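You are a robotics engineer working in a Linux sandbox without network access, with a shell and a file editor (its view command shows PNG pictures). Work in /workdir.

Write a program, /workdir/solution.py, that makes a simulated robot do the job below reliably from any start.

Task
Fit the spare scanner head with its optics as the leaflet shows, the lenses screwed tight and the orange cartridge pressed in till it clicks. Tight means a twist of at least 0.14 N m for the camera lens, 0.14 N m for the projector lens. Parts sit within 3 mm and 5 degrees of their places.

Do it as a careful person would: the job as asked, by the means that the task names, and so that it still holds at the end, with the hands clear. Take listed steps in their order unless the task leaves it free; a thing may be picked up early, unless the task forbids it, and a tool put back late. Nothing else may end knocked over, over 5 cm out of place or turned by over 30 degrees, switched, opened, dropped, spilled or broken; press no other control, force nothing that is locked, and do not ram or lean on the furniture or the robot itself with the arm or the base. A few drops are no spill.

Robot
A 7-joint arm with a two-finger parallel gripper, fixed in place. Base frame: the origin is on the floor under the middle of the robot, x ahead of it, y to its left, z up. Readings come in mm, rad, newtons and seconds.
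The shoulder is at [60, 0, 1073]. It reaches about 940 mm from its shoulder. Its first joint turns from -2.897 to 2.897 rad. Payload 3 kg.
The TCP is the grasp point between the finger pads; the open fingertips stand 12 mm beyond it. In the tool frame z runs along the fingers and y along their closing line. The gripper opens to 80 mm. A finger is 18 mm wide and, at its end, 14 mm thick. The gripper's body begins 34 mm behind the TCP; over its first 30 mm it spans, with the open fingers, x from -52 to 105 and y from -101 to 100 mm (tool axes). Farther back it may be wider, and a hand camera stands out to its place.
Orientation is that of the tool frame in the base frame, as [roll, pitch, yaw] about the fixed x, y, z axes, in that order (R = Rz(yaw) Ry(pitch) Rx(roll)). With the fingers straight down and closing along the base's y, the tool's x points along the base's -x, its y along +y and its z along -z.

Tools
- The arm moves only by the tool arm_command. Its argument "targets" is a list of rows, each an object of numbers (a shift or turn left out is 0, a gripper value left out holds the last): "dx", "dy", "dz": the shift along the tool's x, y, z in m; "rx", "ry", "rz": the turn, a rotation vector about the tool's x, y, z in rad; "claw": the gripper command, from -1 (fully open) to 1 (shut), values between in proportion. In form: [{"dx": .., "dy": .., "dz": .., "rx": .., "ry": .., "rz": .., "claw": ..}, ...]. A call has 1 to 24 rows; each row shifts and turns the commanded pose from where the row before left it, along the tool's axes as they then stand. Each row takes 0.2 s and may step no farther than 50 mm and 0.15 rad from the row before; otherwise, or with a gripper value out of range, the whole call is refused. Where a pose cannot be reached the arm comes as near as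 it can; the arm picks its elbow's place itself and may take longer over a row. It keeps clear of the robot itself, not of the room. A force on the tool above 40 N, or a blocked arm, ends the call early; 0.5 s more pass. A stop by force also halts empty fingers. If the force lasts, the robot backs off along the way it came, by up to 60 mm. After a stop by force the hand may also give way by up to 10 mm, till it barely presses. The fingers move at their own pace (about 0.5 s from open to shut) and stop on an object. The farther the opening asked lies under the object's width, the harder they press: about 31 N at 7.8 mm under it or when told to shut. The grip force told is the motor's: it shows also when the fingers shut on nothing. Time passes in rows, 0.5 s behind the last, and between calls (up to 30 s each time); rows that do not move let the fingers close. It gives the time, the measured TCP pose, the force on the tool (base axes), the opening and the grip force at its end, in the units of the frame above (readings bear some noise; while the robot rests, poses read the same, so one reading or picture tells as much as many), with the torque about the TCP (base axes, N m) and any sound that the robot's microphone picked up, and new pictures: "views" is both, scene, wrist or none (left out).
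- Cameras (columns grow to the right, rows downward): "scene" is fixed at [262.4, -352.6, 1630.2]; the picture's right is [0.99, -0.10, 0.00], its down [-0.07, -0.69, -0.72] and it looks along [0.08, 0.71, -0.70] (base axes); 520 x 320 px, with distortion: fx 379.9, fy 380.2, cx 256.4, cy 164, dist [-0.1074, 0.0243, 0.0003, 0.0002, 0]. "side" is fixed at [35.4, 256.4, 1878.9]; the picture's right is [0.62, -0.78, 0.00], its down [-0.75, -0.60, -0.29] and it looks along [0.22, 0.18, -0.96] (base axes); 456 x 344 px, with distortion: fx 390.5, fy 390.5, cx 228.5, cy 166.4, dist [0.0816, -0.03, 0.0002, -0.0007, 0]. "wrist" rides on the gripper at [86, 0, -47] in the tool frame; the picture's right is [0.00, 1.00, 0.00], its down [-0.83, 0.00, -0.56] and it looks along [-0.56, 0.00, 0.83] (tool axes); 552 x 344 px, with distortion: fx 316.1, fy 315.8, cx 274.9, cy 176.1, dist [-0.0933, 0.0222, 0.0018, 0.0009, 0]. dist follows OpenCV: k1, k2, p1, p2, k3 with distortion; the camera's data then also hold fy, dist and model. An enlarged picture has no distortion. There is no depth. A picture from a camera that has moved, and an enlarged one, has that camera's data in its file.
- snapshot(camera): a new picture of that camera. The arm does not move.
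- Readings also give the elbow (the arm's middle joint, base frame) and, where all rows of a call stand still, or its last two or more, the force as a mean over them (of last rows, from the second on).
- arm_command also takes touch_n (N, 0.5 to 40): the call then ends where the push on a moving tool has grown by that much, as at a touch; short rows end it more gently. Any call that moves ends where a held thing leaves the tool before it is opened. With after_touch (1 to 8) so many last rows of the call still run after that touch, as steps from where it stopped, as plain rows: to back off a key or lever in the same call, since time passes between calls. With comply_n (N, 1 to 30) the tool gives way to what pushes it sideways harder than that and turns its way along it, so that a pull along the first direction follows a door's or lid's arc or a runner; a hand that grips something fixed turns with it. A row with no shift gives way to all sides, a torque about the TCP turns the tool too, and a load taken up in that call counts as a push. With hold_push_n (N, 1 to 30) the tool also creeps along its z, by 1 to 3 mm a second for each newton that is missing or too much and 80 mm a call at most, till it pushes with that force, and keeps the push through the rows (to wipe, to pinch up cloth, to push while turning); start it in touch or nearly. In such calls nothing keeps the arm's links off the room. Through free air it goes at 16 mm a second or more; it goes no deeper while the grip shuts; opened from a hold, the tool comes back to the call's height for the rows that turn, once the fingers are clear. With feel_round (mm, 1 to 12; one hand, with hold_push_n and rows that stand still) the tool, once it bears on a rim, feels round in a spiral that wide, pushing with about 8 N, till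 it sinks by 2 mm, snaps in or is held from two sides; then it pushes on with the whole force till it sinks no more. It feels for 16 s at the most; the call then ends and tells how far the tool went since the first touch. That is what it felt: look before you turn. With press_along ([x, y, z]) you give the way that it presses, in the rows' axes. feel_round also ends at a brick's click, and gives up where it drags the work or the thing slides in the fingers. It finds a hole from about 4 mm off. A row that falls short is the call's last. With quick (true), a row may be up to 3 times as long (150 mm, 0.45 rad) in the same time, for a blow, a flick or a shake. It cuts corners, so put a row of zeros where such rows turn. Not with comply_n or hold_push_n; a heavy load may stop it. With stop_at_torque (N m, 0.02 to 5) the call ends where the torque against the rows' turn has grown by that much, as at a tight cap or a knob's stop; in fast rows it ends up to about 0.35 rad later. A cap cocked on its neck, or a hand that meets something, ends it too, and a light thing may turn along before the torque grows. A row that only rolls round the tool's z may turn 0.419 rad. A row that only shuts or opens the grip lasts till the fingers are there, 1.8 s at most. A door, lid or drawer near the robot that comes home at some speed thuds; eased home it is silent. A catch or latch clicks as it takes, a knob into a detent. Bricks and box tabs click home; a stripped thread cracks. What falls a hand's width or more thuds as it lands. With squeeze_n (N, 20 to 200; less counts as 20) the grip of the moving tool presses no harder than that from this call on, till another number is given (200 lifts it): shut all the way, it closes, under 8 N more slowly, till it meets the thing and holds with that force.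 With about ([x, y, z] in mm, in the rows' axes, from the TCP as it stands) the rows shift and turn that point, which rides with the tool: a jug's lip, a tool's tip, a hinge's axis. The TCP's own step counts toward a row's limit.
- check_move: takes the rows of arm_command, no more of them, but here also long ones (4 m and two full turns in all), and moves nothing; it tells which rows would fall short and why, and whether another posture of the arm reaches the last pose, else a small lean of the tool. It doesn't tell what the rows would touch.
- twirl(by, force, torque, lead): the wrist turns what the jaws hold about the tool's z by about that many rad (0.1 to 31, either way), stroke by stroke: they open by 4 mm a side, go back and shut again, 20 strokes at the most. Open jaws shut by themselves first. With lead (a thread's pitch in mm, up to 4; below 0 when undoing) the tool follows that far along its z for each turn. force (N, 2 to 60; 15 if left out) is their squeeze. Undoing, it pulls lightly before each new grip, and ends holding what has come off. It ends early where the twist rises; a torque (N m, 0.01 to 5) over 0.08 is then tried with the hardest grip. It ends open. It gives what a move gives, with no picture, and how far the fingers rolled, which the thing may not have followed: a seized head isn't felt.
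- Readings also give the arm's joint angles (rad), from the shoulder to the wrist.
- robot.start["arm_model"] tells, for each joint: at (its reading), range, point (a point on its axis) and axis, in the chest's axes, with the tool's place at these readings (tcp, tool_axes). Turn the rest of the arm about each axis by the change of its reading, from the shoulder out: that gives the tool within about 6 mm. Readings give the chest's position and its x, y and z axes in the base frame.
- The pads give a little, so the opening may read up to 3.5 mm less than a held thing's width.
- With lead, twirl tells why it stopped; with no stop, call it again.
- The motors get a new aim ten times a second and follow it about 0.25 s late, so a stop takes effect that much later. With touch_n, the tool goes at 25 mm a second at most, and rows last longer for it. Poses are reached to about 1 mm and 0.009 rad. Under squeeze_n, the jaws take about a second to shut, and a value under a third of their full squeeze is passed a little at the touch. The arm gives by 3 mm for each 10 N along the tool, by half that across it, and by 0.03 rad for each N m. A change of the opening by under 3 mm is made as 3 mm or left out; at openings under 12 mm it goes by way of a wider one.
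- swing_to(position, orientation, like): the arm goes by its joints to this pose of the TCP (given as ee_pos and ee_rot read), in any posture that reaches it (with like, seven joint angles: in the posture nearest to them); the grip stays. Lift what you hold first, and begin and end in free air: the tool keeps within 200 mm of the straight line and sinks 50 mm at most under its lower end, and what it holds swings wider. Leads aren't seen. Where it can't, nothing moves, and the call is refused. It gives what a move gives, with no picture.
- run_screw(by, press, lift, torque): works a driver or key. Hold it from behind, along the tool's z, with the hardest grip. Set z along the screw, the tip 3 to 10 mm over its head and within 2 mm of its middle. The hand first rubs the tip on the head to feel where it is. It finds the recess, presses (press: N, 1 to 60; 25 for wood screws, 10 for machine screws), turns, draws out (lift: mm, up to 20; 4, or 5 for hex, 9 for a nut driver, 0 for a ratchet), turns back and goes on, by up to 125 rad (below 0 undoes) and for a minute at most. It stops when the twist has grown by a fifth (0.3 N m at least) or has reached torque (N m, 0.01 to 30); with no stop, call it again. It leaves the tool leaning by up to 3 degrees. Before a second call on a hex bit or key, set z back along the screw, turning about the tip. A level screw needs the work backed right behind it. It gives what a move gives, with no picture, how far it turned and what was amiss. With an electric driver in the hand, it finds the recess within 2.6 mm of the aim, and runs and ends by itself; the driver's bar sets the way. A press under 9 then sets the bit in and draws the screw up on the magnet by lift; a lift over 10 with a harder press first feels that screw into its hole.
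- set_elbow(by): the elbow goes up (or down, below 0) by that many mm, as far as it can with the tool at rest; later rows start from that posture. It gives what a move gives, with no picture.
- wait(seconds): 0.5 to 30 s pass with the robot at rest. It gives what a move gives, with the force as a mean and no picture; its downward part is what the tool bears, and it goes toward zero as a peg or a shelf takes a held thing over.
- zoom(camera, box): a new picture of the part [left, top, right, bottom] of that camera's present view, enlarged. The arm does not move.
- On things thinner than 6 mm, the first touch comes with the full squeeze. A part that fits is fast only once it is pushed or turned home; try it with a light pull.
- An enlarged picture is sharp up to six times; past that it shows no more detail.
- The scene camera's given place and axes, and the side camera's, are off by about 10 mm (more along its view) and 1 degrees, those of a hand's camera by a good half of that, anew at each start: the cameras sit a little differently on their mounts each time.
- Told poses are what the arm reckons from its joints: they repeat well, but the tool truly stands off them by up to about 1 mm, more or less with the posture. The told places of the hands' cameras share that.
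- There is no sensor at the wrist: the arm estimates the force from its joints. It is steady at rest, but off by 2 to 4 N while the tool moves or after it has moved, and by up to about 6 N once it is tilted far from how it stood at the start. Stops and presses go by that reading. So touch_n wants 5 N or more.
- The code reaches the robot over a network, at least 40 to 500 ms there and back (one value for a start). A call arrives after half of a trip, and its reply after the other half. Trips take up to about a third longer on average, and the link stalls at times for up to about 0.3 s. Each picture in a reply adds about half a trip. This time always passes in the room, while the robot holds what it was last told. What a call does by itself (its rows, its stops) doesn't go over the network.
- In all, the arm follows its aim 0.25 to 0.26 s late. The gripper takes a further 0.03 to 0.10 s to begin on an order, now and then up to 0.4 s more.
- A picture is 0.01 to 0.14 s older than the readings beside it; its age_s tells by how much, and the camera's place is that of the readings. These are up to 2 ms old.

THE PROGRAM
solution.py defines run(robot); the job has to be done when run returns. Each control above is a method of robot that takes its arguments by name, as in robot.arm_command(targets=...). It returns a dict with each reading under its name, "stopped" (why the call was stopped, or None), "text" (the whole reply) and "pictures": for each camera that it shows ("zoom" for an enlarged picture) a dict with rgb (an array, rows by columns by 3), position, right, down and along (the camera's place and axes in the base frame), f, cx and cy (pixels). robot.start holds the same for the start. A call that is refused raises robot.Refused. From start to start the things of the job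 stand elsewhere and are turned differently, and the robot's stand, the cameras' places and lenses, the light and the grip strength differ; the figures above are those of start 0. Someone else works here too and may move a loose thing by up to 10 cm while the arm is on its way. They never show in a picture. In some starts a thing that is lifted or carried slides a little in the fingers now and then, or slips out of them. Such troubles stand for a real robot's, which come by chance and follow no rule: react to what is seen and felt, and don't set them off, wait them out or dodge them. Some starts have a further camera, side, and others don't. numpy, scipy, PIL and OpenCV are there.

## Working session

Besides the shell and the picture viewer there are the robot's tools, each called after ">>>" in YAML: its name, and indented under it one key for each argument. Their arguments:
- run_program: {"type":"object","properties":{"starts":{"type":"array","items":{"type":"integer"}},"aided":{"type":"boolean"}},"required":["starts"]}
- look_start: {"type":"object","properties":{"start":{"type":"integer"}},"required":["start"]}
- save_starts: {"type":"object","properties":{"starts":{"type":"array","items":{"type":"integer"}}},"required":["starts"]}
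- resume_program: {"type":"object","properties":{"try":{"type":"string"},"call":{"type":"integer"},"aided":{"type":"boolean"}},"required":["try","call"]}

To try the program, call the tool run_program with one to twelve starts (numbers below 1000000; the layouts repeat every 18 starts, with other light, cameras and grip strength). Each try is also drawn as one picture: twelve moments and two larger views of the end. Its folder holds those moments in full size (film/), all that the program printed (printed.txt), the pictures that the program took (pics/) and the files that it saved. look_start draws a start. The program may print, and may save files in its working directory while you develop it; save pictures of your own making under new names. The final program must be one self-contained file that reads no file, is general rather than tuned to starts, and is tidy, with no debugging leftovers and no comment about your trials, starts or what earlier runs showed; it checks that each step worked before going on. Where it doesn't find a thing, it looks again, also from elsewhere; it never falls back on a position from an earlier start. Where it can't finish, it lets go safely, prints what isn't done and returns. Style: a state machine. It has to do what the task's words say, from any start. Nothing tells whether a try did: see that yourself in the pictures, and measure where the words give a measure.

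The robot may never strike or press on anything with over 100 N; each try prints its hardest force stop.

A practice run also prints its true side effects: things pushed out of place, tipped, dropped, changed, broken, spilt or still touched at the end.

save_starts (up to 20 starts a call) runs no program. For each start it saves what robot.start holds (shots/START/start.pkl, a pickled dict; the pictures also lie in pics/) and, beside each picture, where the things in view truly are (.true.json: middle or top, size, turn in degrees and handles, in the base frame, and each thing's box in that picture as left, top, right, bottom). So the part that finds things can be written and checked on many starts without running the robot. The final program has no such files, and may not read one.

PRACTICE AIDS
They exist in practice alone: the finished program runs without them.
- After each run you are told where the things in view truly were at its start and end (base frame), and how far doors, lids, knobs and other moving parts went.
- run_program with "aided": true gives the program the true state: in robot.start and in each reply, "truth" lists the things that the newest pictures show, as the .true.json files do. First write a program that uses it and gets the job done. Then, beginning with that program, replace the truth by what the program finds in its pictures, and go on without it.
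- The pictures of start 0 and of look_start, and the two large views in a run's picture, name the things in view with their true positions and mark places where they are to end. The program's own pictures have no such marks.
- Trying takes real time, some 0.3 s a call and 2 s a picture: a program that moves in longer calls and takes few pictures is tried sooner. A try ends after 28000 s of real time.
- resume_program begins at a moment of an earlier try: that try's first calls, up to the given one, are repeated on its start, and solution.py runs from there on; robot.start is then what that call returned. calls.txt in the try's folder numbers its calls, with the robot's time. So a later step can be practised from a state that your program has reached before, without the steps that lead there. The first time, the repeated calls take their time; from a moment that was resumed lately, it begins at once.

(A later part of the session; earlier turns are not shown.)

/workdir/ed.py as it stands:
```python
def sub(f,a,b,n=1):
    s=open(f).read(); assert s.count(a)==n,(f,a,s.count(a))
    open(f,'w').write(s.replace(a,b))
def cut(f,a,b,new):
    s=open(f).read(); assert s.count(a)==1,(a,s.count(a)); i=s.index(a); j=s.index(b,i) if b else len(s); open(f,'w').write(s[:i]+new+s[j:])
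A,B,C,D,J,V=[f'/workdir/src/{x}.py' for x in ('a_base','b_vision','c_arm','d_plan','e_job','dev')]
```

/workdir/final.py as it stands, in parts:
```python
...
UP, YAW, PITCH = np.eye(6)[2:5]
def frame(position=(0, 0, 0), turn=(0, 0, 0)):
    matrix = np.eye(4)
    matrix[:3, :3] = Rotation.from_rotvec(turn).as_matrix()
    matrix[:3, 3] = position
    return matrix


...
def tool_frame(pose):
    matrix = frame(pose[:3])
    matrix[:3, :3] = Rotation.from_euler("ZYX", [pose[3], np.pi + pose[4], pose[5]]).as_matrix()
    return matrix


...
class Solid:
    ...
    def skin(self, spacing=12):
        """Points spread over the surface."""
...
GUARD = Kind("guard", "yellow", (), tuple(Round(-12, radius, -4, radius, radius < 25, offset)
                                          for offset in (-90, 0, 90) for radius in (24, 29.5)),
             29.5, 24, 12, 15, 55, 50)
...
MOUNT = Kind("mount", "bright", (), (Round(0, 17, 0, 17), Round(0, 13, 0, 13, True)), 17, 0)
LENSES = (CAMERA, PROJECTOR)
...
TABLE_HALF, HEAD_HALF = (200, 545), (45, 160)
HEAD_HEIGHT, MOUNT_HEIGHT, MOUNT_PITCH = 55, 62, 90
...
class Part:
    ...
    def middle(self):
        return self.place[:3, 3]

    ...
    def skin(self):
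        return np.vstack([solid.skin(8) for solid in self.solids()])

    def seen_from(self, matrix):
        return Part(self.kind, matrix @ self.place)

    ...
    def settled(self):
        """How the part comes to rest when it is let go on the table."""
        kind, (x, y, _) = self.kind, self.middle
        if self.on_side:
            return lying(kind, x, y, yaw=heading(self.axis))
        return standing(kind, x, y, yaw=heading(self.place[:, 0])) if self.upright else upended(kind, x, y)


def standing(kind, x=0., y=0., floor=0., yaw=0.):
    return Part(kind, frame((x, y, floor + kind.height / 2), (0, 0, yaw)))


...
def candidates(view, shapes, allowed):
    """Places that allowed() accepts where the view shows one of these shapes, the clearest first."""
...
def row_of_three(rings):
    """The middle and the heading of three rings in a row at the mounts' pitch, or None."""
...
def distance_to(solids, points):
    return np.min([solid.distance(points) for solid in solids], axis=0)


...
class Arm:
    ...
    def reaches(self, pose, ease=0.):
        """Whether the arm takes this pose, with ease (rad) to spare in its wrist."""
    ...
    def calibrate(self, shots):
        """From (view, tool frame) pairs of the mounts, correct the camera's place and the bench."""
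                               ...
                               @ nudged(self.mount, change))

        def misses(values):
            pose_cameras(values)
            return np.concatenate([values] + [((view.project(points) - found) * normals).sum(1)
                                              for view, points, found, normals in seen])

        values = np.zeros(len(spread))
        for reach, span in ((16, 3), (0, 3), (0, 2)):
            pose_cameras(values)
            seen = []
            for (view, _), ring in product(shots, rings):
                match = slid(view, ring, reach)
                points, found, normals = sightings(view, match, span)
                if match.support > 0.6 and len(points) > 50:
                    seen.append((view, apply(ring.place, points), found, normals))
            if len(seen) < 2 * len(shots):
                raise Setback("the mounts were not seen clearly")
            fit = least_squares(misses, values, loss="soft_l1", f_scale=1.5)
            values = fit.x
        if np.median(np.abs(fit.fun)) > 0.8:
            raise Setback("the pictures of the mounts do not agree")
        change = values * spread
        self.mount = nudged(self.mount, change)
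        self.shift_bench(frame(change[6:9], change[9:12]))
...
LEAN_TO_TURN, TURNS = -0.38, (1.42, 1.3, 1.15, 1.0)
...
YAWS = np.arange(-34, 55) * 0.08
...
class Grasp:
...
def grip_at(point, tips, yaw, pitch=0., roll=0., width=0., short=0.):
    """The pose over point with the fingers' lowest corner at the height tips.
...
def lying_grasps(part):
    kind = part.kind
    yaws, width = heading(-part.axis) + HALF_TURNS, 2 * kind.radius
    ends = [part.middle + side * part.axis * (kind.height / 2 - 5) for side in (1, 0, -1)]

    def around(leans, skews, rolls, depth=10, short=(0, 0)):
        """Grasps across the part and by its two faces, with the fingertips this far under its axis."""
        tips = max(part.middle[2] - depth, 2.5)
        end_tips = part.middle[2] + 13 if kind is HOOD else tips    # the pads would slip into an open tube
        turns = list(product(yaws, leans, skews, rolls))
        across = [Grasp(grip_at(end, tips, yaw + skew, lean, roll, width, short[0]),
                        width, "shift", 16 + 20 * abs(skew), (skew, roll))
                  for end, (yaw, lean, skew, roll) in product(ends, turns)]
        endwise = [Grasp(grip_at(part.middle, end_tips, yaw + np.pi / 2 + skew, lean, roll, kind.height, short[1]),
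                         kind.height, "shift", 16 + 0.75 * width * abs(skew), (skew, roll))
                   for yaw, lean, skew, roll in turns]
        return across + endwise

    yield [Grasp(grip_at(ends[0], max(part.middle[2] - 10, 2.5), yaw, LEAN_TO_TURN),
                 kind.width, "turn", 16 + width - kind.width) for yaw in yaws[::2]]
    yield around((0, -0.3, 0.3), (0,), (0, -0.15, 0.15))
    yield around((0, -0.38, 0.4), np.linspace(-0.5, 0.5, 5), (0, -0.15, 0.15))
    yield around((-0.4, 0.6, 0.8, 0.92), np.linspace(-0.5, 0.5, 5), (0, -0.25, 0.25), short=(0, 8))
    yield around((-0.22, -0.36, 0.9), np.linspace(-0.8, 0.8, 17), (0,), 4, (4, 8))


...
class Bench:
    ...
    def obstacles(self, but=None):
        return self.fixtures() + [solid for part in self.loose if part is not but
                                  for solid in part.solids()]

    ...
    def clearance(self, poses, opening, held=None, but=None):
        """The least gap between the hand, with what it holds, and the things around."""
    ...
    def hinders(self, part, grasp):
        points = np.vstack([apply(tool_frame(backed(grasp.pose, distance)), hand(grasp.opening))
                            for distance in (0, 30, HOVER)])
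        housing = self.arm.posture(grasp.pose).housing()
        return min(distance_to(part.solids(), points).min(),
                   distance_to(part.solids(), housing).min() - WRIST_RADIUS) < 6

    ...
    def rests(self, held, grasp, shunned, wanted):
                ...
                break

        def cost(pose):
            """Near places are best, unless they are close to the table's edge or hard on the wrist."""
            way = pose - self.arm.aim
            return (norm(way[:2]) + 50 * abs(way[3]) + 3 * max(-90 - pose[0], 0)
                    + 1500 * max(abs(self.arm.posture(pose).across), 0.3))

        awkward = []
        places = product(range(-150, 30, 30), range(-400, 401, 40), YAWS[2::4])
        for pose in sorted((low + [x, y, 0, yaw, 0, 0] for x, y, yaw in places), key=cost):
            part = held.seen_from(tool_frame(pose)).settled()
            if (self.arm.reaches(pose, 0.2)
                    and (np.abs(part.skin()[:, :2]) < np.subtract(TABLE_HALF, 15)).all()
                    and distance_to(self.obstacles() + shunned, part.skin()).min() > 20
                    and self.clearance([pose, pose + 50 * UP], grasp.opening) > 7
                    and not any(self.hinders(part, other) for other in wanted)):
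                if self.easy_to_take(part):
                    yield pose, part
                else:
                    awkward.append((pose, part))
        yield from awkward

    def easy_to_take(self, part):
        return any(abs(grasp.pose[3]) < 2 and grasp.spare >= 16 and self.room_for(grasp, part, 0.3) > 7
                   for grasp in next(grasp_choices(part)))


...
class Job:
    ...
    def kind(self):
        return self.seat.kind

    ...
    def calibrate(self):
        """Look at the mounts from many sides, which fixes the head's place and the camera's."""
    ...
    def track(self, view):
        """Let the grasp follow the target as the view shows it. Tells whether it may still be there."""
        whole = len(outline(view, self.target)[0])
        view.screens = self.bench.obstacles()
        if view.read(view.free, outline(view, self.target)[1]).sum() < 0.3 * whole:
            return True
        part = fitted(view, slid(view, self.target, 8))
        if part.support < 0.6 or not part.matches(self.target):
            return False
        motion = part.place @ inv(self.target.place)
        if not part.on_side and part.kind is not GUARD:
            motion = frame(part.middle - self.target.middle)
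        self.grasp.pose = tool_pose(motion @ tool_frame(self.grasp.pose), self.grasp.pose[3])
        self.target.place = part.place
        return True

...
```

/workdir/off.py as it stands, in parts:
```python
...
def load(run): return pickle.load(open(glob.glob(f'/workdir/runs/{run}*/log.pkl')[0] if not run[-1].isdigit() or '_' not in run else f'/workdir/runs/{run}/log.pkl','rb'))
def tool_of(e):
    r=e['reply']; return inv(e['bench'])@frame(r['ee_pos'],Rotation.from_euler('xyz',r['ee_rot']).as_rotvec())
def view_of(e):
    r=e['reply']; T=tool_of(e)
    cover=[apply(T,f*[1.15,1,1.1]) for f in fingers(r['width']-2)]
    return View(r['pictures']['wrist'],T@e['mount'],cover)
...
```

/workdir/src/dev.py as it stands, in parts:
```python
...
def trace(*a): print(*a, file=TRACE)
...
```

View /workdir/v/a.png

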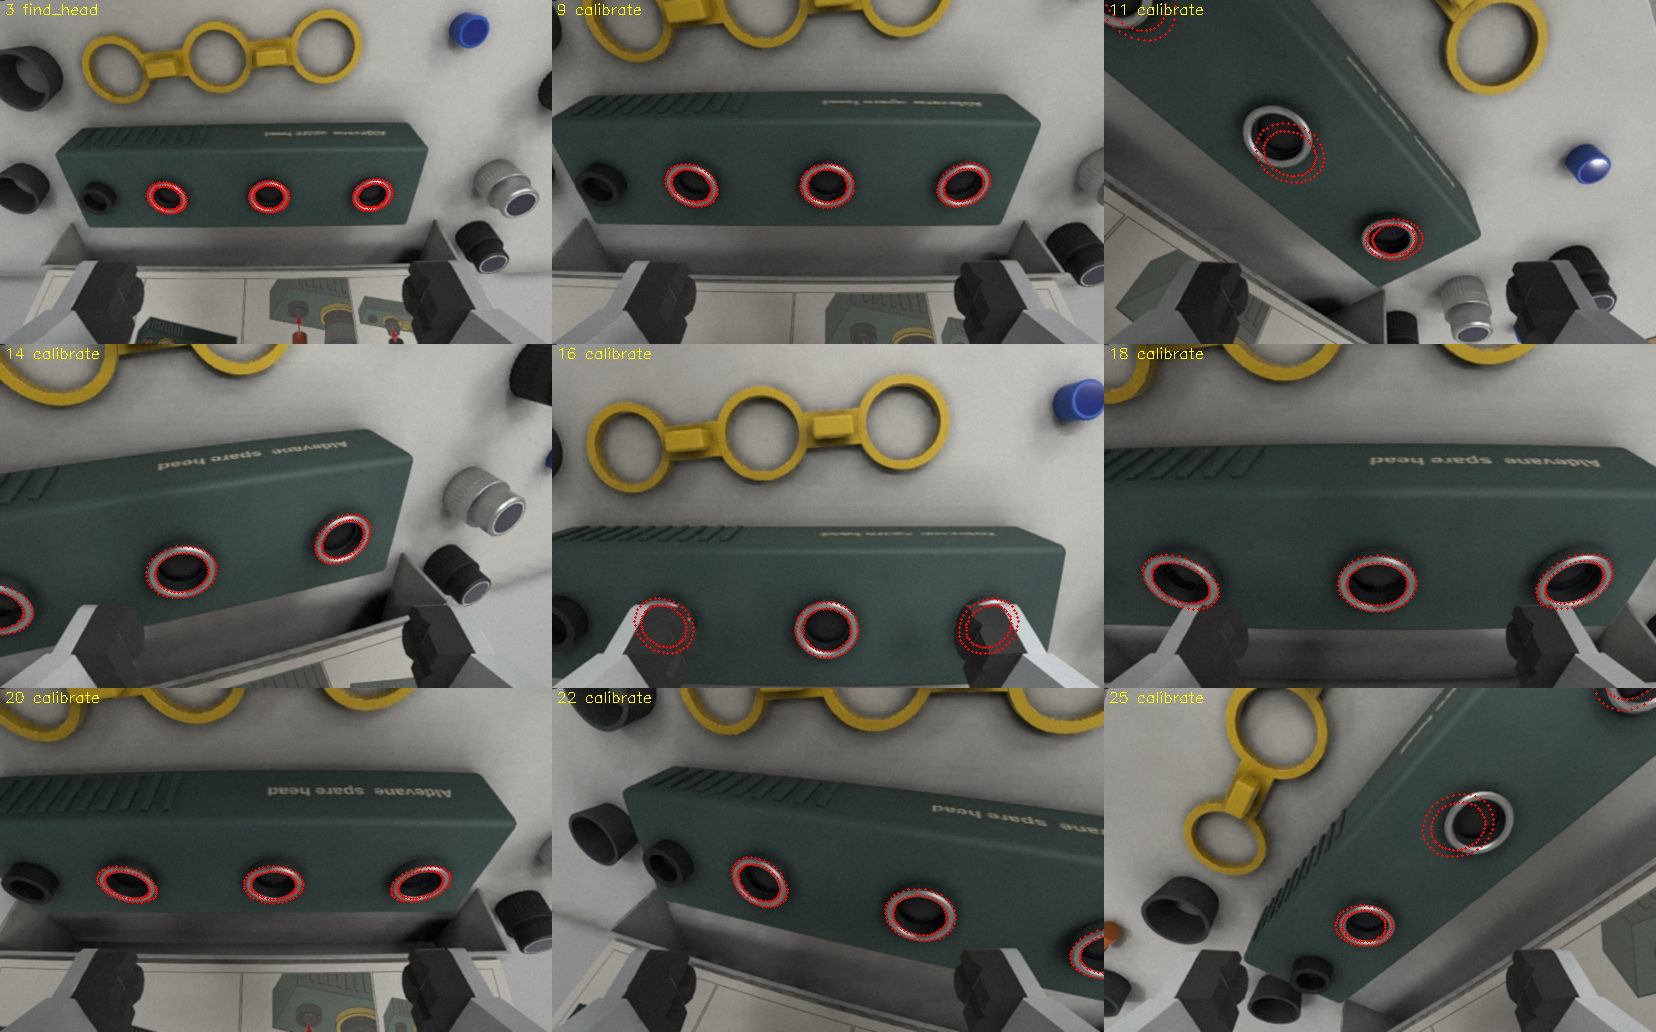

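```bash
cd /workdir && python3 - <<'E'
from ed import *
sub(C,"for reach, span in ((16, 3), (0, 3), (0, 2)):","for reach, span in ((40, 3), (12, 3), (0, 3), (0, 2)):")
sub(C,"if len(seen) < 2 * len(shots):","if len(seen) < (1 if reach else 1.5) * len(shots):")
E
cat > u9.py <<'E'
from off import *
import os
class FA(Arm):
    def __init__(s): pass
def cal(E,bench,mount):
    a=FA(); a.bench=bench.copy(); a.mount=mount.copy(); a.shoulder=np.zeros(3); a.aim=np.zeros(6)
    shots=[]
    for e in E:
        e=dict(e,bench=bench,mount=mount); shots.append((view_of(e),tool_of(e)))
    a.calibrate(shots); return a
rng=np.random.default_rng(int(sys.argv[1]))
for d in sorted(glob.glob('runs/03[01]_*'))[int(sys.argv[1])::2]:
    L=pickle.load(open(d+'/log.pkl','rb')); E=[e for e in L if e['state']=='calibrate'][:8]; F=L[0]
    ref=cal(E,E[0]['bench'],E[0]['mount']); err=inv(F['mount'])@ref.mount
    out=f"{d[5:]} err {err[:3,3].round(1)} {np.degrees(Rotation.from_matrix(err[:3,:3]).as_rotvec()).round(1)} |"
    for _ in range(3):
        m=ref.mount@frame(rng.normal(0,[8,8,12]),rng.normal(0,.018,3)); bench=ref.bench@frame(np.r_[rng.normal(0,10,2),0])
        e=dict(F,bench=bench,mount=m); view=view_of(e); T=tool_of(e); ok=False
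        for depth in (0,-10,10,-20,20,-30,30):
            view.camera=T@m@frame((0,0,depth))
            row=row_of_three(candidates(view,[standing(MOUNT,floor=MOUNT_HEIGHT)],lambda s:np.abs(s[:,0])<110))
            if row: m=inv(T)@view.camera; bench=bench@frame((*row[0][:2],0),(0,0,row[1]%np.pi-np.pi/2))@frame((0,-25,0)); ok=True; break
        if not ok: out+=' NOROW'; continue
        try:
            a=cal(E,bench,m); out+=f' {norm((inv(ref.bench)@a.bench)[:3,3]):.1f}/{norm((a.mount-ref.mount)[:3,3]):.1f}({norm((inv(ref.bench)@bench)[:3,3]):.0f})'
        except Setback as s: out+=f' FAIL({norm((inv(ref.bench)@bench)[:3,3]):.0f})'
    print(out,flush=True)
E
for k in 0 1; do OMP_NUM_THREADS=1 python3 u9.py $k > p$k.txt 2>&1 & done; wait; cat p0.txt p1.txt
```

```text
030_start126 err [-2.1  0.3 -1.6] [0.3 0.2 0.5] | 0.0/0.1(4) 0.0/0.1(23) 0.0/0.1(12)
030_start132 err [-1.5  4.9 -8.6] [-1.  -0.2  0.9] | 0.0/0.1(9) 0.0/0.0(6) 0.0/0.0(13)
030_start134 err [-1.   6.9  6.6] [0.4 0.  0.3] | 0.0/0.1(25) 0.0/0.0(12) 0.0/0.0(11)
030_start140 err [3.2 6.8 2.7] [-0.1  0.4 -0.1] | 0.0/0.0(4) 0.0/0.0(5) 0.0/0.1(10)
030_start142 err [ 5.1  5.8 -2.5] [-0.4 -0.5  0.2] | 0.0/0.0(5) 0.0/0.1(18) 0.0/0.0(9)
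030_start159 err [ 4.1  5.1 -2.3] [-0.3 -0.4  0.4] | 0.0/0.0(19) 0.0/0.0(13) 0.0/0.1(13)
031_start161 err [ 0.4 -1.7 -4.3] [-0.5  0.1 -0.3] | 0.0/0.0(4) 0.0/0.1(7) 0.0/0.0(14)
031_start163 err [ 7.   1.6 -8.9] [0.1 0.1 0.2] | 0.0/0.1(20) 0.0/0.0(18) 0.0/0.0(4)
031_start165 err [-3.5 -0.2 -1.4] [ 0.7 -0.6  0.5] | 0.0/0.1(11) 0.0/0.1(10) 0.0/0.0(9)
031_start167 err [-3.5 -4.6  3.5] [-0.5 -0.7  0.1] | 0.0/0.1(23) 0.0/0.0(16) 0.0/0.0(24)
031_start169 err [-6.5 -2.5 -5.9] [ 0.2  0.5 -0.1] | 0.0/0.2(20) 0.0/0.2(13) 0.0/0.1(16)
031_start171 err [1.2 9.5 5.3] [-0.7 -0.   0.2] | 0.0/0.1(13) 0.0/0.0(14) 0.0/0.1(13)
030_start129 err [ 5.7 -0.1  4.2] [ 0.2 -0.2 -0.3] | 0.0/0.0(17) 0.0/0.1(2) 0.0/0.0(0)
030_start133 err [-3.6 -1.2  6.2] [ 0.3 -0.3 -0.3] | 0.1/0.2(27) 0.0/0.0(18) 0.1/0.2(11)
030_start137 err [4.6 0.5 0.4] [ 0.1 -1.1  0.2] | 0.0/0.0(16) 0.0/0.0(7) 0.0/0.1(12)
030_start141 err [-5.9  5.5 -3.1] [ 0.2  0.6 -0.1] | 0.0/0.1(9) 0.0/0.0(15) 0.0/0.0(3)
030_start143 err [ 0.6 -0.5  5.1] [-0.5  1.  -0.4] | 0.0/0.0(5) 0.0/0.1(25) 0.0/0.0(10)
030_start160 err [ 2.6  4.3 -1.1] [-0.3 -0.4 -0.3] | 0.0/0.0(33) 0.0/0.0(13) 0.0/0.0(10)
031_start162 err [-2.2 -3.9 -5.3] [ 0.5 -0.4 -0.1] | 0.0/0.1(9) 0.0/0.1(25) 0.0/0.1(12)
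031_start164 err [-7.7 -6.8  2. ] [ 0.5 -0.2 -0.5] | 0.0/0.1(6) 0.0/0.1(20) 0.0/0.1(12)
031_start166 err [  2.2  -3.4 -11.7] [-0.2  0.6  0.1] | 0.1/0.3(23) 0.0/0.1(20) 0.1/0.3(9)
031_start168 err [0.3 4.2 6.2] [-0.4  0.   0.7] | 0.0/0.0(6) 0.0/0.0(14) 0.0/0.0(25)
031_start170 err [4.  1.  2.5] [ 0.  -0.5  0.2] | 0.0/0.0(13) 0.0/0.0(5) 0.0/0.0(12)
031_start172 err [  1.6  -8.6 -14.4] [-0.6 -0.3 -0.3] | 0.0/0.1(15) NOROW 0.0/0.1(8)
```

```bash
cd /workdir && grep -n "left the tool" runs/031_start168/trace.txt | cut -c1-120; awk '/== bring step 4/{c++} c>=2' runs/031_start168/trace.txt | grep -v "views\|check every" | cut -c1-170 | sed -n '1,75p'
```

```text
275:  #201 t351 n3 [-65.2 321.3 135.2 | -0.003 -0.007 -0.001] F[-0.8, 3.7, 2.4] Tz0.09 w0.0 q7 0.51  row 3: the held thi
276:   !! Setback('the arm was stopped: stopped in row 3: the held thing left the tool; the commanded pose is now the me
326:  #235 t485 n9 [-87.0 239.4 135.8 | 0.526 0.000 -0.002] F[-2.0, 5.8, 2.4] Tz0.0 w0.0 q7 -0.07  row 8: the held thing
327:   !! Setback('the arm was stopped: stopped in row 8: the held thing left the tool; the commanded pose is now the me
== bring step 4 cpu 117
  #234 t483 n3 [-103.2 402.5 135.3 | 0.002 0.002 -0.002] F[-2.7, 3.1, 0.0] Tz0.1 w37.0 q7 0.65   
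  #235 t485 n9 [-87.0 239.4 135.8 | 0.526 0.000 -0.002] F[-2.0, 5.8, 2.4] Tz0.0 w0.0 q7 -0.07  row 8: the held thing left the tool; the commanded pose is now t 
   !! Setback('the arm was stopped: stopped in row 8: the held thing left the tool; the commanded pose is now the measured one')
== recover step 4 cpu 117
  #236 t486 n1 [-86.9 239.1 135.8 | 0.526 0.000 -0.002] F[-2.4, 5.8, 1.6] Tz-0.03 w0.0 q7 -0.06   
  #237 t488 n3 [-86.9 238.9 195.3 | 0.524 0.000 -0.002] F[-2.0, 2.9, -0.7] Tz0.11 w0.0 q7 -0.09   
== survey step 4 cpu 117
  #239 t489 n2 [-87.8 239.2 270.1 | 0.524 0.000 -0.002] F[-1.4, 4.0, 0.0] Tz-0.02 w0.0 q7 -0.12   
  #240 t492 n12 [-104.8 -299.7 270.0 | 0.002 0.149 -0.002] F[-0.7, 3.5, 1.9] Tz-0.03 w0.0 q7 -0.46   
  #243 t518 n1 [-104.8 -299.3 269.8 | 0.002 0.149 0.002] F[-2.0, 3.0, 0.5] Tz0.06 w0.0 q7 -0.46   
  #244 t520 n7 [-104.3 -0.0 270.0 | 0.000 0.148 0.006] F[-2.6, 1.4, -0.6] Tz-0.06 w0.0 q7 -0.01   
  #247 t546 n7 [-104.1 299.9 271.4 | -0.003 0.150 0.004] F[-0.9, 5.2, 0.4] Tz0.1 w0.0 q7 0.48   
  #248 t547 n1 [-104.6 300.7 271.0 | -0.001 0.150 0.001] F[-0.4, 4.8, 0.4] Tz0.08 w0.0 q7 0.47   
   loose [('came', -112, 480), ('guar', -109, -13), ('hood', -143, -225), ('cart', 30, -262), ('proj', -52, 218), ('hood', 123, -264), ('hood', -48, -347)]
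== choose step 4 cpu 176
  #251 t565 n4 [-87.0 216.0 270.3 | 0.074 -0.379 -0.009] F[-0.7, 3.5, 0.9] Tz-0.03 w61.9 q7 0.41   
  #252 t566 n4 [-87.0 216.4 134.6 | 0.081 -0.379 -0.007] F[1.2, 2.5, 0.1] Tz0.08 w61.9 q7 0.61   
== sight step 4 cpu 177
   track True 1.0 [-0.64  0.62  0.  ]
  #254 t583 n2 [-66.5 217.0 80.7 | 0.076 -0.381 0.000] F[-0.3, 4.4, 0.9] Tz-0.34 w61.9 q7 0.66   
   track True 0.92 [ 0.25 -0.21  0.  ]
   target projector lens [-52.47 218.81  25.  ] [ 0. -0. -1.] turn [-52.47 218.81  46.98   0.08  -0.38   0.  ] 46 16
== take step 4 cpu 191
  #256 t587 n10 [-52.3 218.4 47.3 | 0.084 -0.380 -0.000] F[-1.2, 2.6, 1.0] Tz0.0 w61.9 q7 0.65 {'touch_n': 8}  
  #257 t589 n1 [-52.4 218.6 47.4 | 0.084 -0.380 0.002] F[-0.3, 2.0, 1.8] Tz0.06 w45.4 q7 0.65   
  #258 t592 n12 [-61.5 218.4 89.7 | 0.084 -0.380 -0.000] F[-0.3, 4.6, -2.6] Tz-0.03 w45.4 q7 0.63 {'touch_n': 8}  
   held [ 8.36  0.   20.78] [ 0.37 -0.    0.93]
== set_down step 4 cpu 191
  #260 t596 n8 [-75.8 247.7 89.9 | 0.840 0.269 -0.004] F[-0.6, 4.8, -1.8] Tz-0.06 w45.4 q7 -0.24   
  #261 t598 n8 [-89.5 279.7 90.5 | 1.601 0.922 0.004] F[-1.9, 5.5, -2.5] Tz-0.39 w45.4 q7 -0.67   
  #262 t599 n2 [-90.1 280.3 65.5 | 1.597 0.920 0.006] F[-2.2, 5.1, -0.4] Tz-0.26 w45.4 q7 -0.65   
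  #263 t602 n12 [-90.1 280.7 27.9 | 1.597 0.920 0.006] F[-3.0, 4.3, 0.9] Tz-0.16 w45.4 q7 -0.64 {'touch_n': 8} row 12: the force on the tool changed by as much as was ask
  #264 t604 n1 [-90.4 279.9 28.0 | 1.599 0.920 0.004] F[-3.0, 4.5, 0.3] Tz-0.22 w62.4 q7 -0.64   
  #265 t605 n2 [-89.6 279.2 77.6 | 1.599 0.920 0.004] F[-2.0, 4.1, 0.6] Tz-0.18 w62.4 q7 -0.66   
== choose step 4 cpu 192
  #267 t606 n1 [-89.7 279.6 114.5 | 1.599 0.920 0.004] F[-1.4, 3.7, -1.0] Tz-0.26 w62.4 q7 -0.69   
  #268 t608 n5 [-88.7 241.5 116.0 | 1.598 0.272 -0.006] F[-2.7, 3.0, -0.2] Tz0.07 w62.4 q7 -0.83   
  #269 t610 n5 [-87.5 202.7 115.3 | 1.599 -0.381 -0.002] F[-0.4, 2.4, -1.8] Tz0.16 w62.4 q7 -1.33   
  #270 t612 n0 [-87.3 202.8 115.3 | 1.599 -0.382 -0.001] F[0.0, 4.5, -1.0] Tz0.3 w62.4 q7 -1.75 {'by': 300}  
== sight step 4 cpu 192
   track True 0.91 [-0.01  2.1   0.  ]
  #272 t629 n2 [-87.7 223.5 57.7 | 1.603 -0.487 -0.002] F[-1.5, 3.3, 1.1] Tz0.15 w62.4 q7 -1.87   
   track True 0.6 [-0.82  4.6   0.  ]
   target projector lens [-90.19 265.11  23.  ] [ 0.05 -0.99 -0.12] turn [-89.1  244.74  25.05   1.63  -0.5    0.  ] 38 24
== take step 4 cpu 207
  #274 t633 n10 [-88.5 244.7 24.8 | 1.620 -0.496 -0.000] F[-1.6, 2.8, -1.0] Tz0.16 w62.4 q7 -1.89 {'touch_n': 8}  
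  #275 t635 n1 [-89.0 244.9 24.8 | 1.622 -0.503 0.004] F[0.3, 3.8, -0.5] Tz0.29 w44.5 q7 -1.90   
  #276 t638 n11 [-88.7 233.2 67.0 | 1.622 -0.501 0.004] F[0.0, 2.0, 0.4] Tz0.23 w44.5 q7 -1.88 {'touch_n': 8}  
   held [-16.88  -0.    11.28] [ 0.93  0.   -0.37]
== set_down step 4 cpu 207
  #278 t640 n5 [-89.4 276.9 67.2 | 0.976 -0.499 0.004] F[0.1, 3.9, 0.2] Tz0.26 w44.5 q7 -1.42   
  #279 t642 n5 [-89.9 319.5 66.8 | 0.322 -0.506 0.004] F[-1.8, 4.5, -1.5] Tz-0.07 w44.5 q7 -0.61   
  #280 t643 n1 [-90.1 320.4 60.0 | 0.323 -0.504 0.002] F[-1.2, 4.0, -0.8] Tz0.13 w44.5 q7 -0.62   
  #281 t646 n12 [-90.2 320.2 24.9 | 0.323 -0.506 0.002] F[-1.7, 4.4, 2.1] Tz0.07 w44.5 q7 -0.65 {'touch_n': 8} row 11: the force on the tool changed by as much as was ask
  #282 t648 n1 [-90.0 320.2 25.0 | 0.320 -0.499 -0.004] F[-1.4, 3.8, 0.6] Tz0.13 w69.5 q7 -0.65   
  #283 t649 n2 [-90.5 320.2 74.8 | 0.323 -0.496 -0.001] F[-1.2, 4.0, 0.1] Tz0.02 w69.5 q7 -0.57   
== choose step 4 cpu 207
  #285 t651 n1 [-89.7 320.3 115.9 | 0.323 -0.497 0.002] F[-1.0, 2.4, 0.4] Tz0.03 w61.5 q7 -0.49   
  #286 t652 n1 [-123.1 309.1 116.1 | 0.320 -0.380 0.005] F[-1.2, 3.0, -0.7] Tz-0.04 w61.5 q7 -0.39   
  #287 t653 n0 [-123.3 309.5 115.8 | 0.320 -0.379 0.007] F[-0.7, 2.5, 0.0] Tz-0.01 w61.5 q7 -0.28 {'by': 300}  
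== sight step 4 cpu 207
   track True 0.78 [-4.72 -1.54 -0.  ]
  #289 t672 n2 [-110.9 313.5 58.1 | 0.309 -0.487 0.004] F[-2.2, 1.9, 1.6] Tz-0.04 w61.5 q7 -0.41   
   track True 0.79 [4.37 1.17 0.  ]
   target projector lens [-71.14 325.96  23.  ] [-0.94 -0.3  -0.16] turn [-90.65 319.8   24.32   0.31  -0.54  -0.  ] 38 24
== take step 4 cpu 223
  #291 t676 n10 [-90.7 320.2 24.3 | 0.306 -0.536 -0.004] F[-1.6, 1.7, 0.9] Tz0.05 w61.5 q7 -0.43 {'touch_n': 8}  
  #292 t677 n1 [-90.8 320.2 24.2 | 0.306 -0.534 -0.005] F[-0.6, 1.6, 0.7] Tz0.14 w44.5 q7 -0.43   
  #293 t680 n11 [-102.8 316.4 65.3 | 0.306 -0.534 -0.005] F[-2.9, 2.6, 0.5] Tz-0.22 w44.5 q7 -0.42 {'touch_n': 8}  
   held [-16.99   0.    11.49] [ 0.93  0.   -0.37]
== set_down step 4 cpu 223
   !! Setback('there is no free place for the projector lens')
== recover step 4 cpu 225
  #294 t684 n3 [-103.6 316.4 124.8 | 0.306 -0.532 -0.006] F[0.4, 1.6, -0.9] Tz0.08 w44.5 q7 -0.37   
```

```bash
cd /workdir && python3 - <<'E'
from ed import *
sub(J,'''        motion = part.place @ inv(self.target.place)
        if not part.on_side and part.kind is not GUARD:
            motion = frame(part.middle - self.target.middle)
''','''        turn = Rotation.from_matrix((part.place @ inv(self.target.place))[:3, :3]).as_rotvec()
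        motion = frame(part.middle, turn * [0, 0, 1]) @ frame(-self.target.middle)
''')
sub(D,'''    yield [Grasp(grip_at(ends[0], max(part.middle[2] - 10, 2.5), yaw, LEAN_TO_TURN),
                 kind.width, "turn", 16 + width - kind.width) for yaw in yaws[::2]]
''','''    handle = part.middle + 4 * part.axis if kind in LENSES else ends[0]
    yield [Grasp(grip_at(handle, max(part.middle[2] - 10, 2.5), yaw, LEAN_TO_TURN), width, "turn")
           for yaw in yaws[::2]]
''')
cut(D,"        awkward = []\n","    def easy_to_take",'''        places = product(range(-150, 30, 30), range(-400, 401, 40), YAWS[2::4])
        poses = sorted((low + [x, y, 0, yaw, 0, 0] for x, y, yaw in places), key=cost)
        for (ease, choosy), pose in product(((0.2, True), (0.2, False), (-0.4, False)), poses):
            part = held.seen_from(tool_frame(pose)).settled()
            if (self.arm.reaches(pose, ease)
                    and (np.abs(part.skin()[:, :2]) < np.subtract(TABLE_HALF, 15)).all()
                    and distance_to(self.obstacles() + shunned, part.skin()).min() > 20
                    and self.clearance([pose, pose + 50 * UP], grasp.opening) > 7
                    and not any(self.hinders(part, other) for other in wanted)
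                    and (not choosy or self.easy_to_take(part))):
                yield pose, part

''')
E
python3 - <<'E'
import re
st=''
for l in open('/workdir/runs/031_start172/trace.txt'):
    if l.startswith('=='): st=l.strip()[3:]
    m=re.search(r'F\[(\S+), (\S+), (\S+)\]',l)
    if m and (max(abs(float(m[1])),abs(float(m[2])))>7 or 'left the' in l): print(st,l[:150].rstrip())
    if 'turned' in l: print(l.rstrip())
E
```

```text
insert step 3 cpu 31   #130 t264 n3 [-3.4 115.6 105.6 | 1.191 0.005 -0.007] F[-13.9, -11.1, 12.4] Tz-0.01 w37.1 q7 -0.92 {'hold_push_n': 12, 'feel_round': 3}  ['the tool w
   turned 18.84 centre [ -4.28 115.25]
   turned 18.99 centre [-3.03 25.51]
bring step 5 cpu 35   #283 t529 n3 [-57.2 284.8 134.8 | 0.005 0.000 -0.001] F[-1.6, 0.5, 1.3] Tz0.09 w0.0 q7 0.48  row 3: the held thing left the tool; the commanded pose
screw step 5 cpu 61   #330 t630 n6 [-1.3 -63.8 101.3 | -1.198 0.003 0.002] F[-7.1, -3.3, -0.4] Tz0.1 w37.1 q7 0.96 {'stop_at_torque': 0.45}
   turned 18.92 centre [ -0.81 -64.47]
take step 9 cpu 68   #455 t874 n11 [102.0 -287.5 66.7 | -2.638 0.401 -0.002] F[0.2, 0.8, 2.0] Tz0.14 w0.0 q7 1.88 {'touch_n': 8} row 11: the held thing left the tool; th
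```

```bash
cd /workdir && sed -n '/== sight step 3/,/#140 /p' runs/031_start172/trace.txt | cut -c1-330; python3 - <<'E'
import re,glob
# how often does insert need the spiral, and how far did it go
for f in sorted(glob.glob('/workdir/runs/028_*/trace.txt')+glob.glob('/workdir/runs/03[01]_*/trace.txt')):
    st=''
    for l in open(f):
        if l.startswith('=='): st=l.split()[1:4]
        if 'feel_round' in l: print(f[14:26],st[2],re.search(r'\[.*?\] F\[.*?\]',l)[0],l[l.index('the tool went')+13:][:150].rstrip() if 'the tool went' in l else '')
E
```

```text
== sight step 3 cpu 30
  #119 t225 n1 [-150.0 170.2 138.9 | 0.002 0.000 0.002] F[-0.9, -0.5, 0.6] Tz0.38 w54.1 q7 0.31 {'views': 'wrist'}  
   track True 1.0 [-0.08 -0.31  0.  ]
  #120 t228 n2 [-149.1 169.4 80.3 | 0.002 0.000 0.002] F[-1.2, 0.1, 0.8] Tz0.31 w54.1 q7 0.35   
  #121 t230 n1 [-149.4 169.4 80.1 | 0.002 0.000 0.002] F[-1.2, 0.1, 1.0] Tz0.31 w54.1 q7 0.35 {'views': 'wrist'}  
   track True 1.0 [0.37 0.13 0.  ]
   target camera lens [-148.68  170.05   25.  ] [0. 0. 1.] fit [-148.68  170.05   44.5     0.      0.      0.  ] 38 16
== take step 3 cpu 31
  #122 t232 n9 [-148.8 170.1 44.5 | 0.002 0.000 0.004] F[-1.0, -0.6, 0.8] Tz0.23 w54.1 q7 0.37 {'touch_n': 8}  
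  #123 t234 n1 [-148.9 169.9 44.5 | 0.002 0.000 0.002] F[-0.2, -0.8, 0.5] Tz0.26 w37.1 q7 0.37   
  #124 t238 n12 [-149.3 169.5 90.1 | 0.002 0.000 0.002] F[-1.4, 0.9, -1.1] Tz-0.12 w37.1 q7 0.34 {'touch_n': 8}  
   held [-0.22  0.   19.5 ] [-0.  0. -1.]
== bring step 3 cpu 31
  #125 check every row is in reach
  #126 t240 n3 [-148.5 169.4 135.3 | 0.002 0.002 0.004] F[-1.3, 0.6, -0.9] Tz0.03 w37.1 q7 0.31   
  #127 t242 n5 [-73.7 141.1 135.3 | 0.594 -0.003 -0.009] F[-2.6, 0.5, 0.5] Tz0.14 w37.1 q7 -0.34   
  #128 t244 n5 [0.3 114.8 135.0 | 1.198 -0.005 0.004] F[-2.0, -1.1, -1.2] Tz0.11 w37.1 q7 -0.94   
   goal [ -0.08 114.79 102.5    1.2    0.     0.  ]
== insert step 3 cpu 31
  #129 t246 n10 [-0.3 115.4 105.6 | 1.196 0.000 -0.000] F[-2.1, -0.2, 0.3] Tz0.36 w37.1 q7 -0.93 {'touch_n': 8} row 10: the force on the tool changed by as much as was asked; t 
  #130 t264 n3 [-3.4 115.6 105.6 | 1.191 0.005 -0.007] F[-13.9, -11.1, 12.4] Tz-0.01 w37.1 q7 -0.92 {'hold_push_n': 12, 'feel_round': 3}  ['the tool went since the first touch: [-2.7, -2.1, 0.0]']
  #131 t266 n1 [-3.0 115.1 105.5 | 1.191 0.005 -0.009] F[-1.7, 0.1, 1.2] Tz0.06 w47.9 q7 -0.92   
== probe step 3 cpu 31
  #132 check every row is in reach
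  #133 t267 n1 [0.4 114.8 130.2 | 1.191 0.005 -0.002] F[-1.7, 0.8, -0.1] Tz0.08 w47.9 q7 -0.92   
  #134 t269 n1 [-3.2 115.6 132.9 | 1.199 0.005 -0.002] F[-1.0, 0.3, 0.0] Tz0.01 w47.9 q7 -0.93   
  #135 t270 n1 [-3.4 115.3 132.7 | 1.201 0.000 -0.002] F[-0.9, -0.4, 0.0] Tz-0.01 w32.0 q7 -0.93   
  #136 t272 n6 [-3.0 115.0 120.2 | 1.201 0.000 -0.004] F[-0.8, -0.1, 1.1] Tz0.28 w32.0 q7 -0.93 {'touch_n': 8} row 6: the force on the tool changed by as much as was asked; th 
== screw step 3 cpu 31
  #137 t273 n1 [-3.9 115.5 125.0 | 1.201 0.000 -0.004] F[-1.7, -0.7, 1.4] Tz0.13 w32.0 q7 -0.93   
  #138 t275 n1 [-3.3 115.4 125.2 | 1.201 0.000 -0.004] F[-1.6, -0.5, 1.4] Tz0.1 w47.9 q7 -0.93   
  #139 t276 n1 [-3.3 115.1 125.0 | 1.201 0.000 -0.002] F[-1.8, -0.5, 1.6] Tz0.09 w47.9 q7 -0.93   
  #140 t278 n6 [-2.9 115.8 102.6 | 1.201 0.000 -0.004] F[-1.4, 0.3, 0.7] Tz0.18 w47.9 q7 -0.92 {'touch_n': 8}  
028_start109 10 [-2.5 -131.8 94.3 | 0.805 -0.010 0.018] F[0.7, 0.4, 0.9]  since the first touch: [-3.4, -1.9, 0.5]']
028_start110 10 [0.9 -130.3 95.2 | 0.809 0.007 -0.009] F[-0.3, -0.1, 1.6]  since the first touch: [0.6, 0.8, 0.0]']
028_start111 0 [0.0 115.2 77.6 | 0.016 -0.016 0.002] F[-0.4, -0.7, 2.8]  since the first touch: [-1.1, 0.4, -0.1]']
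028_start111 5 [1.2 -66.9 112.1 | 1.201 0.033 -0.001] F[-1.3, -0.7, 0.1]  since the first touch: [-0.1, -2.1, -6.6]']
028_start111 5 [-1.2 -67.9 103.2 | 1.201 0.065 0.004] F[-1.6, -0.4, 4.0]  since the first touch: [-2.4, -0.2, -7.7]']
028_start118 2 [0.3 -64.6 77.1 | 0.000 -0.005 0.002] F[-0.8, 0.0, 1.4]  since the first touch: [-0.9, -0.2, -6.4]']
028_start119 10 [-2.6 -131.1 95.2 | 0.806 -0.017 0.020] F[1.0, 0.9, -0.3]  since the first touch: [-1.2, -2.5, 0.9]']
028_start121 1 [-0.0 24.5 77.0 | 0.013 -0.016 -0.007] F[-2.6, -0.6, -0.9]  since the first touch: [-0.4, -1.0, 0.2]']
028_start121 10 [0.4 -129.9 94.9 | 0.797 0.002 -0.001] F[-0.2, 1.9, -0.1]  since the first touch: [-0.2, 0.4, -8.2]']
028_start122 0 [-0.0 114.6 77.1 | 0.003 -0.007 0.001] F[-0.7, 0.9, 0.1]  since the first touch: [-0.4, -0.6, -6.4]']
028_start123 0 [0.7 114.8 76.9 | 0.009 0.009 -0.004] F[-0.8, 1.3, 1.1]  since the first touch: [0.5, -0.6, 0.2]']
028_start125 1 [1.0 24.4 76.8 | 0.014 0.002 -0.006] F[-0.3, 3.2, 1.4]  since the first touch: [0.2, -0.9, 0.1]']
030_start126 1 [0.4 24.5 76.7 | 0.003 -0.007 -0.006] F[0.3, -0.4, 0.7]  since the first touch: [-0.1, -1.0, -6.1]']
030_start126 2 [0.1 -64.6 76.7 | 0.000 -0.005 0.000] F[-2.0, 0.1, 1.1]  since the first touch: [-0.8, -0.6, -6.2]']
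030_start126 6 [0.2 71.0 82.0 | 1.569 0.018 0.063] F[-1.5, -0.9, 2.9]  since the first touch: [0.3, 1.5, -20.4]']
030_start126 10 [0.4 -130.2 94.9 | 0.796 0.002 -0.002] F[0.0, -0.1, 1.7]  since the first touch: [0.1, 0.5, -8.2]']
030_start129 2 [0.6 -65.5 77.6 | -0.002 -0.007 -0.000] F[-1.8, -0.1, 1.6]  since the first touch: [-0.8, 0.2, -6.5]']
030_start129 10 [-0.4 -130.3 94.7 | 0.797 0.000 0.008] F[-0.8, 0.0, 2.0]  since the first touch: [-0.5, -0.1, -8.6]']
030_start132 1 [0.2 25.4 77.0 | 0.004 0.002 0.002] F[-1.1, -0.4, 3.4]  since the first touch: [-0.3, -0.7, -6.6]']
030_start137 1 [-1.0 24.9 76.8 | 0.010 -0.012 -0.009] F[-0.4, -0.5, -1.7]  since the first touch: [-0.3, -1.1, 0.1]']
030_start137 2 [-0.1 -65.1 77.2 | -0.001 -0.006 -0.001] F[1.1, 0.1, 0.5]  since the first touch: [-0.5, -0.7, -6.1]']
030_start137 10 [-1.3 -130.1 94.7 | 0.814 -0.014 0.022] F[-0.1, -0.6, 1.5]  since the first touch: [-1.6, -1.3, 0.5]']
030_start140 10 [0.3 -129.6 94.5 | 0.798 0.010 -0.004] F[-1.9, 0.8, 0.6]  since the first touch: [-1.0, 0.3, -9.0]']
030_start141 0 [-0.6 115.1 77.2 | 0.004 -0.017 0.002] F[2.0, 2.1, -0.4]  since the first touch: [-1.0, -0.3, 0.2]']
030_start142 6 [0.1 -19.9 81.9 | 1.573 -0.014 0.050] F[1.5, 0.7, 0.3]  since the first touch: [1.0, -1.0, -20.2]']
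030_start143 0 [0.1 115.3 76.8 | 0.002 -0.005 0.002] F[0.0, 0.7, 0.7]  since the first touch: [-0.3, -0.4, -6.2]']
030_start143 2 [0.2 -64.7 76.9 | 0.002 -0.009 0.001] F[-2.5, -1.0, 2.7]  since the first touch: [-1.0, -0.6, -6.9]']
030_start143 4 [0.2 26.3 106.2 | 1.198 -0.000 0.002] F[1.4, 0.1, -4.1]  since the first touch: [0.0, 0.0, 0.0]']
030_start143 6 [0.2 -19.9 82.0 | 1.569 0.005 0.044] F[-0.6, -0.2, 1.1]  since the first touch: [1.7, 0.6, -30.3]']
030_start143 10 [-0.0 -131.1 94.0 | 0.796 -0.002 -0.007] F[-0.1, 0.9, 1.4]  since the first touch: [0.1, -0.7, -8.4]']
030_start159 0 [-1.1 114.9 77.0 | 0.001 -0.007 0.002] F[-0.4, 0.7, 2.7]  since the first touch: [-0.8, -0.3, -6.3]']
030_start159 1 [0.1 24.5 76.8 | -0.006 0.000 0.000] F[-0.8, -0.5, 2.2]  since the first touch: [-0.1, 0.0, -5.9]']
030_start160 0 [-0.7 114.8 77.9 | 0.009 -0.019 0.002] F[0.4, -1.1, -1.0]  since the first touch: [-0.8, 1.1, 0.3]']
030_start160 6 [-0.0 -20.5 81.6 | 1.569 -0.010 0.042] F[1.2, 0.6, 0.3]  since the first touch: [0.9, -0.9, -20.4]']
031_start161 0 [0.1 115.1 77.3 | 0.007 -0.007 0.001] F[-0.5, -2.8, 2.4]  since the first touch: [-0.5, 0.3, -6.1]']
031_start161 7 [0.7 114.3 110.4 | -0.012 -0.005 0.013] F[-2.2, -2.4, 1.7]  since the first touch: [-1.5, -1.2, -20.0]']
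031_start162 2 [-0.2 -64.4 76.9 | 0.006 0.008 0.002] F[-1.0, 2.7, 3.0]  since the first touch: [-0.1, 1.1, 0.2]']
031_start162 10 [-1.0 -129.2 94.8 | 0.803 -0.004 0.021] F[0.3, 2.3, 1.1]  since the first touch: [-1.4, -0.3, 0.4]']
031_start163 10 [-0.9 -129.5 94.3 | 0.808 0.000 0.028] F[0.4, 0.6, 1.4]  since the first touch: [-0.8, 1.2, 0.3]']
031_start164 0 [0.8 114.4 76.8 | 0.002 -0.011 -0.009] F[-1.1, 0.8, -0.1]  since the first touch: [0.5, -0.5, -0.1]']
031_start164 2 [-0.1 -64.7 76.8 | 0.001 -0.011 -0.001] F[-0.3, 0.4, -1.9]  since the first touch: [-0.5, -0.4, -6.1]']
031_start165 0 [-0.7 115.0 77.9 | 0.006 -0.019 -0.004] F[2.2, 0.8, -0.4]  since the first touch: [-1.1, -0.3, 0.4]']
031_start166 0 [0.2 115.1 76.0 | 0.000 -0.004 0.002] F[-2.5, -0.3, -2.0]  since the first touch: [0.0, -0.5, -6.3]']
031_start166 1 [0.1 24.8 75.8 | 0.000 -0.005 -0.002] F[-2.3, -2.4, 2.4]  since the first touch: [-0.2, -0.8, -6.1]']
031_start166 2 [-0.3 -65.0 76.3 | 0.002 -0.007 0.001] F[-2.8, -0.2, 0.3]  since the first touch: [-0.3, -0.5, -6.9]']
031_start168 0 [-0.8 114.9 76.6 | 0.002 -0.017 -0.002] F[-2.5, 4.6, 1.1]  since the first touch: [-1.0, -1.4, 0.1]']
031_start168 2 [-0.7 -64.8 77.7 | 0.006 -0.007 0.001] F[-3.0, 3.5, 1.1]  since the first touch: [-0.8, -0.4, -6.5]']
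031_start169 1 [-0.2 25.1 77.3 | 0.005 -0.007 -0.002] F[-0.5, -0.6, 2.0]  since the first touch: [-0.3, -0.5, -6.1]']
031_start170 1 [-0.3 24.5 76.9 | -0.006 -0.005 -0.004] F[0.6, -3.5, 0.2]  since the first touch: [-0.5, -0.6, -6.1]']
031_start170 9 [0.6 -65.4 110.7 | 0.001 -0.009 0.004] F[2.8, 1.0, -1.0]  since the first touch: [0.7, 0.6, -1.5]']
031_start172 3 [-3.4 115.6 105.6 | 1.191 0.005 -0.007] F[-13.9, -11.1, 12.4]  since the first touch: [-2.7, -2.1, 0.0]']
031_start172 4 [-2.5 26.4 102.3 | 1.198 0.002 0.001] F[-0.2, 0.8, 1.6]  since the first touch: [-2.9, -1.5, -4.6]']
031_start172 6 [-1.4 -18.2 81.6 | 1.587 -0.028 0.034] F[-1.8, -0.8, -0.3]  since the first touch: [-1.0, 0.2, -32.2]']
031_start172 7 [0.5 115.3 119.9 | -0.001 0.002 -0.004] F[-1.7, -0.9, 0.8]  since the first touch: [-1.4, -1.4, -10.1]']
031_start172 7 [-4.4 115.5 110.8 | -0.005 0.009 -0.006] F[-2.3, -0.2, 1.5]  since the first touch: [-3.2, -3.2, -9.1]']
031_start172 8 [0.3 25.5 116.4 | -0.012 0.002 0.000] F[-3.2, -2.3, -2.7]  since the first touch: [-1.6, -1.3, -13.7]']
031_start172 8 [-1.7 25.6 111.0 | -0.014 -0.014 0.004] F[-0.3, -0.1, 0.6]  since the first touch: [-2.0, -1.5, -5.2]']
031_start172 10 [-1.9 -130.0 98.3 | 0.800 -0.005 0.023] F[-0.8, 1.3, 0.7]  since the first touch: [-1.7, -2.9, 0.4]']
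```

```bash
cd /workdir && cat > solution.py <<'E'
def run(robot):
    print(robot.start['ee_pos'])
    r=robot.arm_command(targets=[{}]*3, hold_push_n=12, feel_round=2)
    print(r['text'])
    r=robot.arm_command(targets=[{'claw':-0.2}])
    r=robot.arm_command(targets=[{'dz':-0.04}]*2)
E
```

```text
(no output)
```

>>> resume_program:
  try: "031_start172"
  call: 129

```text
start 172: the program ran to its end; ended at 268 s after 3 calls; force stops 0; side effects: none; picture: runs/032_start172/film.png
truly, at the start (base frame, mm): blue filter middle [418.0, 615.0, 749.0], turned -74.0 degrees; lens hood middle [832.0, 313.0, 754.0], turned 124.0 degrees; blue filter middle [390.0, 486.0, 749.0], turned 44.0 degrees; lens hood middle [751.0, 262.0, 754.0], turned -20.0 degrees; blue filter middle [284.0, 719.0, 749.0], turned -160.0 degrees; lens hood middle [635.0, 197.0, 754.0], turned -173.0 degrees; yellow lens guard middle [456.0, 330.0, 752.0], turned -45.0 degrees; camera lens middle [329.0, 449.0, 765.0], turned 60.0 degrees; projector lens middle [372.0, 664.0, 765.0], turned 3.0 degrees; camera lens middle [313.0, 596.0, 765.0], turned 3.0 degrees; drying cartridge middle [718.0, 126.0, 751.0], turned -27.0 degrees; leaflet middle [654.0, 534.0, 958.0], turned -45.0 degrees; spare scanner head middle [555.0, 435.0, 773.0], turned -45.0 degrees
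truly, at the end (base frame, mm): blue filter middle [536.0, 452.0, 804.0], turned -32.0 degrees; lens hood middle [832.0, 313.0, 754.0], turned 124.0 degrees; blue filter middle [471.0, 514.0, 804.0], turned 46.0 degrees; lens hood middle [751.0, 262.0, 754.0], turned -20.0 degrees; blue filter middle [600.0, 389.0, 804.0], turned -145.0 degrees; lens hood middle [635.0, 197.0, 754.0], turned -173.0 degrees; yellow lens guard middle [456.0, 330.0, 752.0], turned -45.0 degrees; camera lens middle [471.0, 514.0, 823.0], turned 126.0 degrees; projector lens middle [372.0, 664.0, 765.0], turned 3.0 degrees; camera lens middle [313.0, 596.0, 765.0], turned 3.0 degrees; drying cartridge middle [718.0, 126.0, 751.0], turned -27.0 degrees; leaflet middle [654.0, 534.0, 958.0], turned -45.0 degrees; spare scanner head middle [553.0, 434.0, 773.0], turned -44.0 degrees
[473.0, 516.7, 846.2]
t: 264.0
ee_pos: [470.6, 514.9, 846.1]
ee_rot: [3.136, -0.001, -1.147]
ft_force: [-0.3, -5.8, 9.7]
mean force: [-1.98, -0.59, 6.49]
ft_torque: [0.13, -0.37, 0.09]
width: 37.1
finger_force: 34.6
joint angles: [0.614, 0.653, 0.312, 1.77, -0.272, 0.768, -0.929]
elbow: [253.1, 167.1, 1275.9]
joints allow a turn about the tool's z of: [3.665, -3.142]
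the tool went since the first touch: [-2.5, -1.8, -0.2]
chest position: [-0.1, -0.3, 1073.0]
chest axes: [[1.0, 0.0, 0.0001], [0.0, 1.0, 0.0003], [-0.0001, -0.0003, 1.0]]
```

```bash
cd /workdir && cat > solution.py <<'E'
def run(robot):
    print(robot.start['ee_pos'])
    r=robot.arm_command(targets=[{}]*3, hold_push_n=12, feel_round=3, comply_n=5)
    print(r['text'][:420])
    r=robot.arm_command(targets=[{'claw':-0.2}])
    r=robot.arm_command(targets=[{'dz':-0.04}]*2)
E
```

```text
(no output)
```

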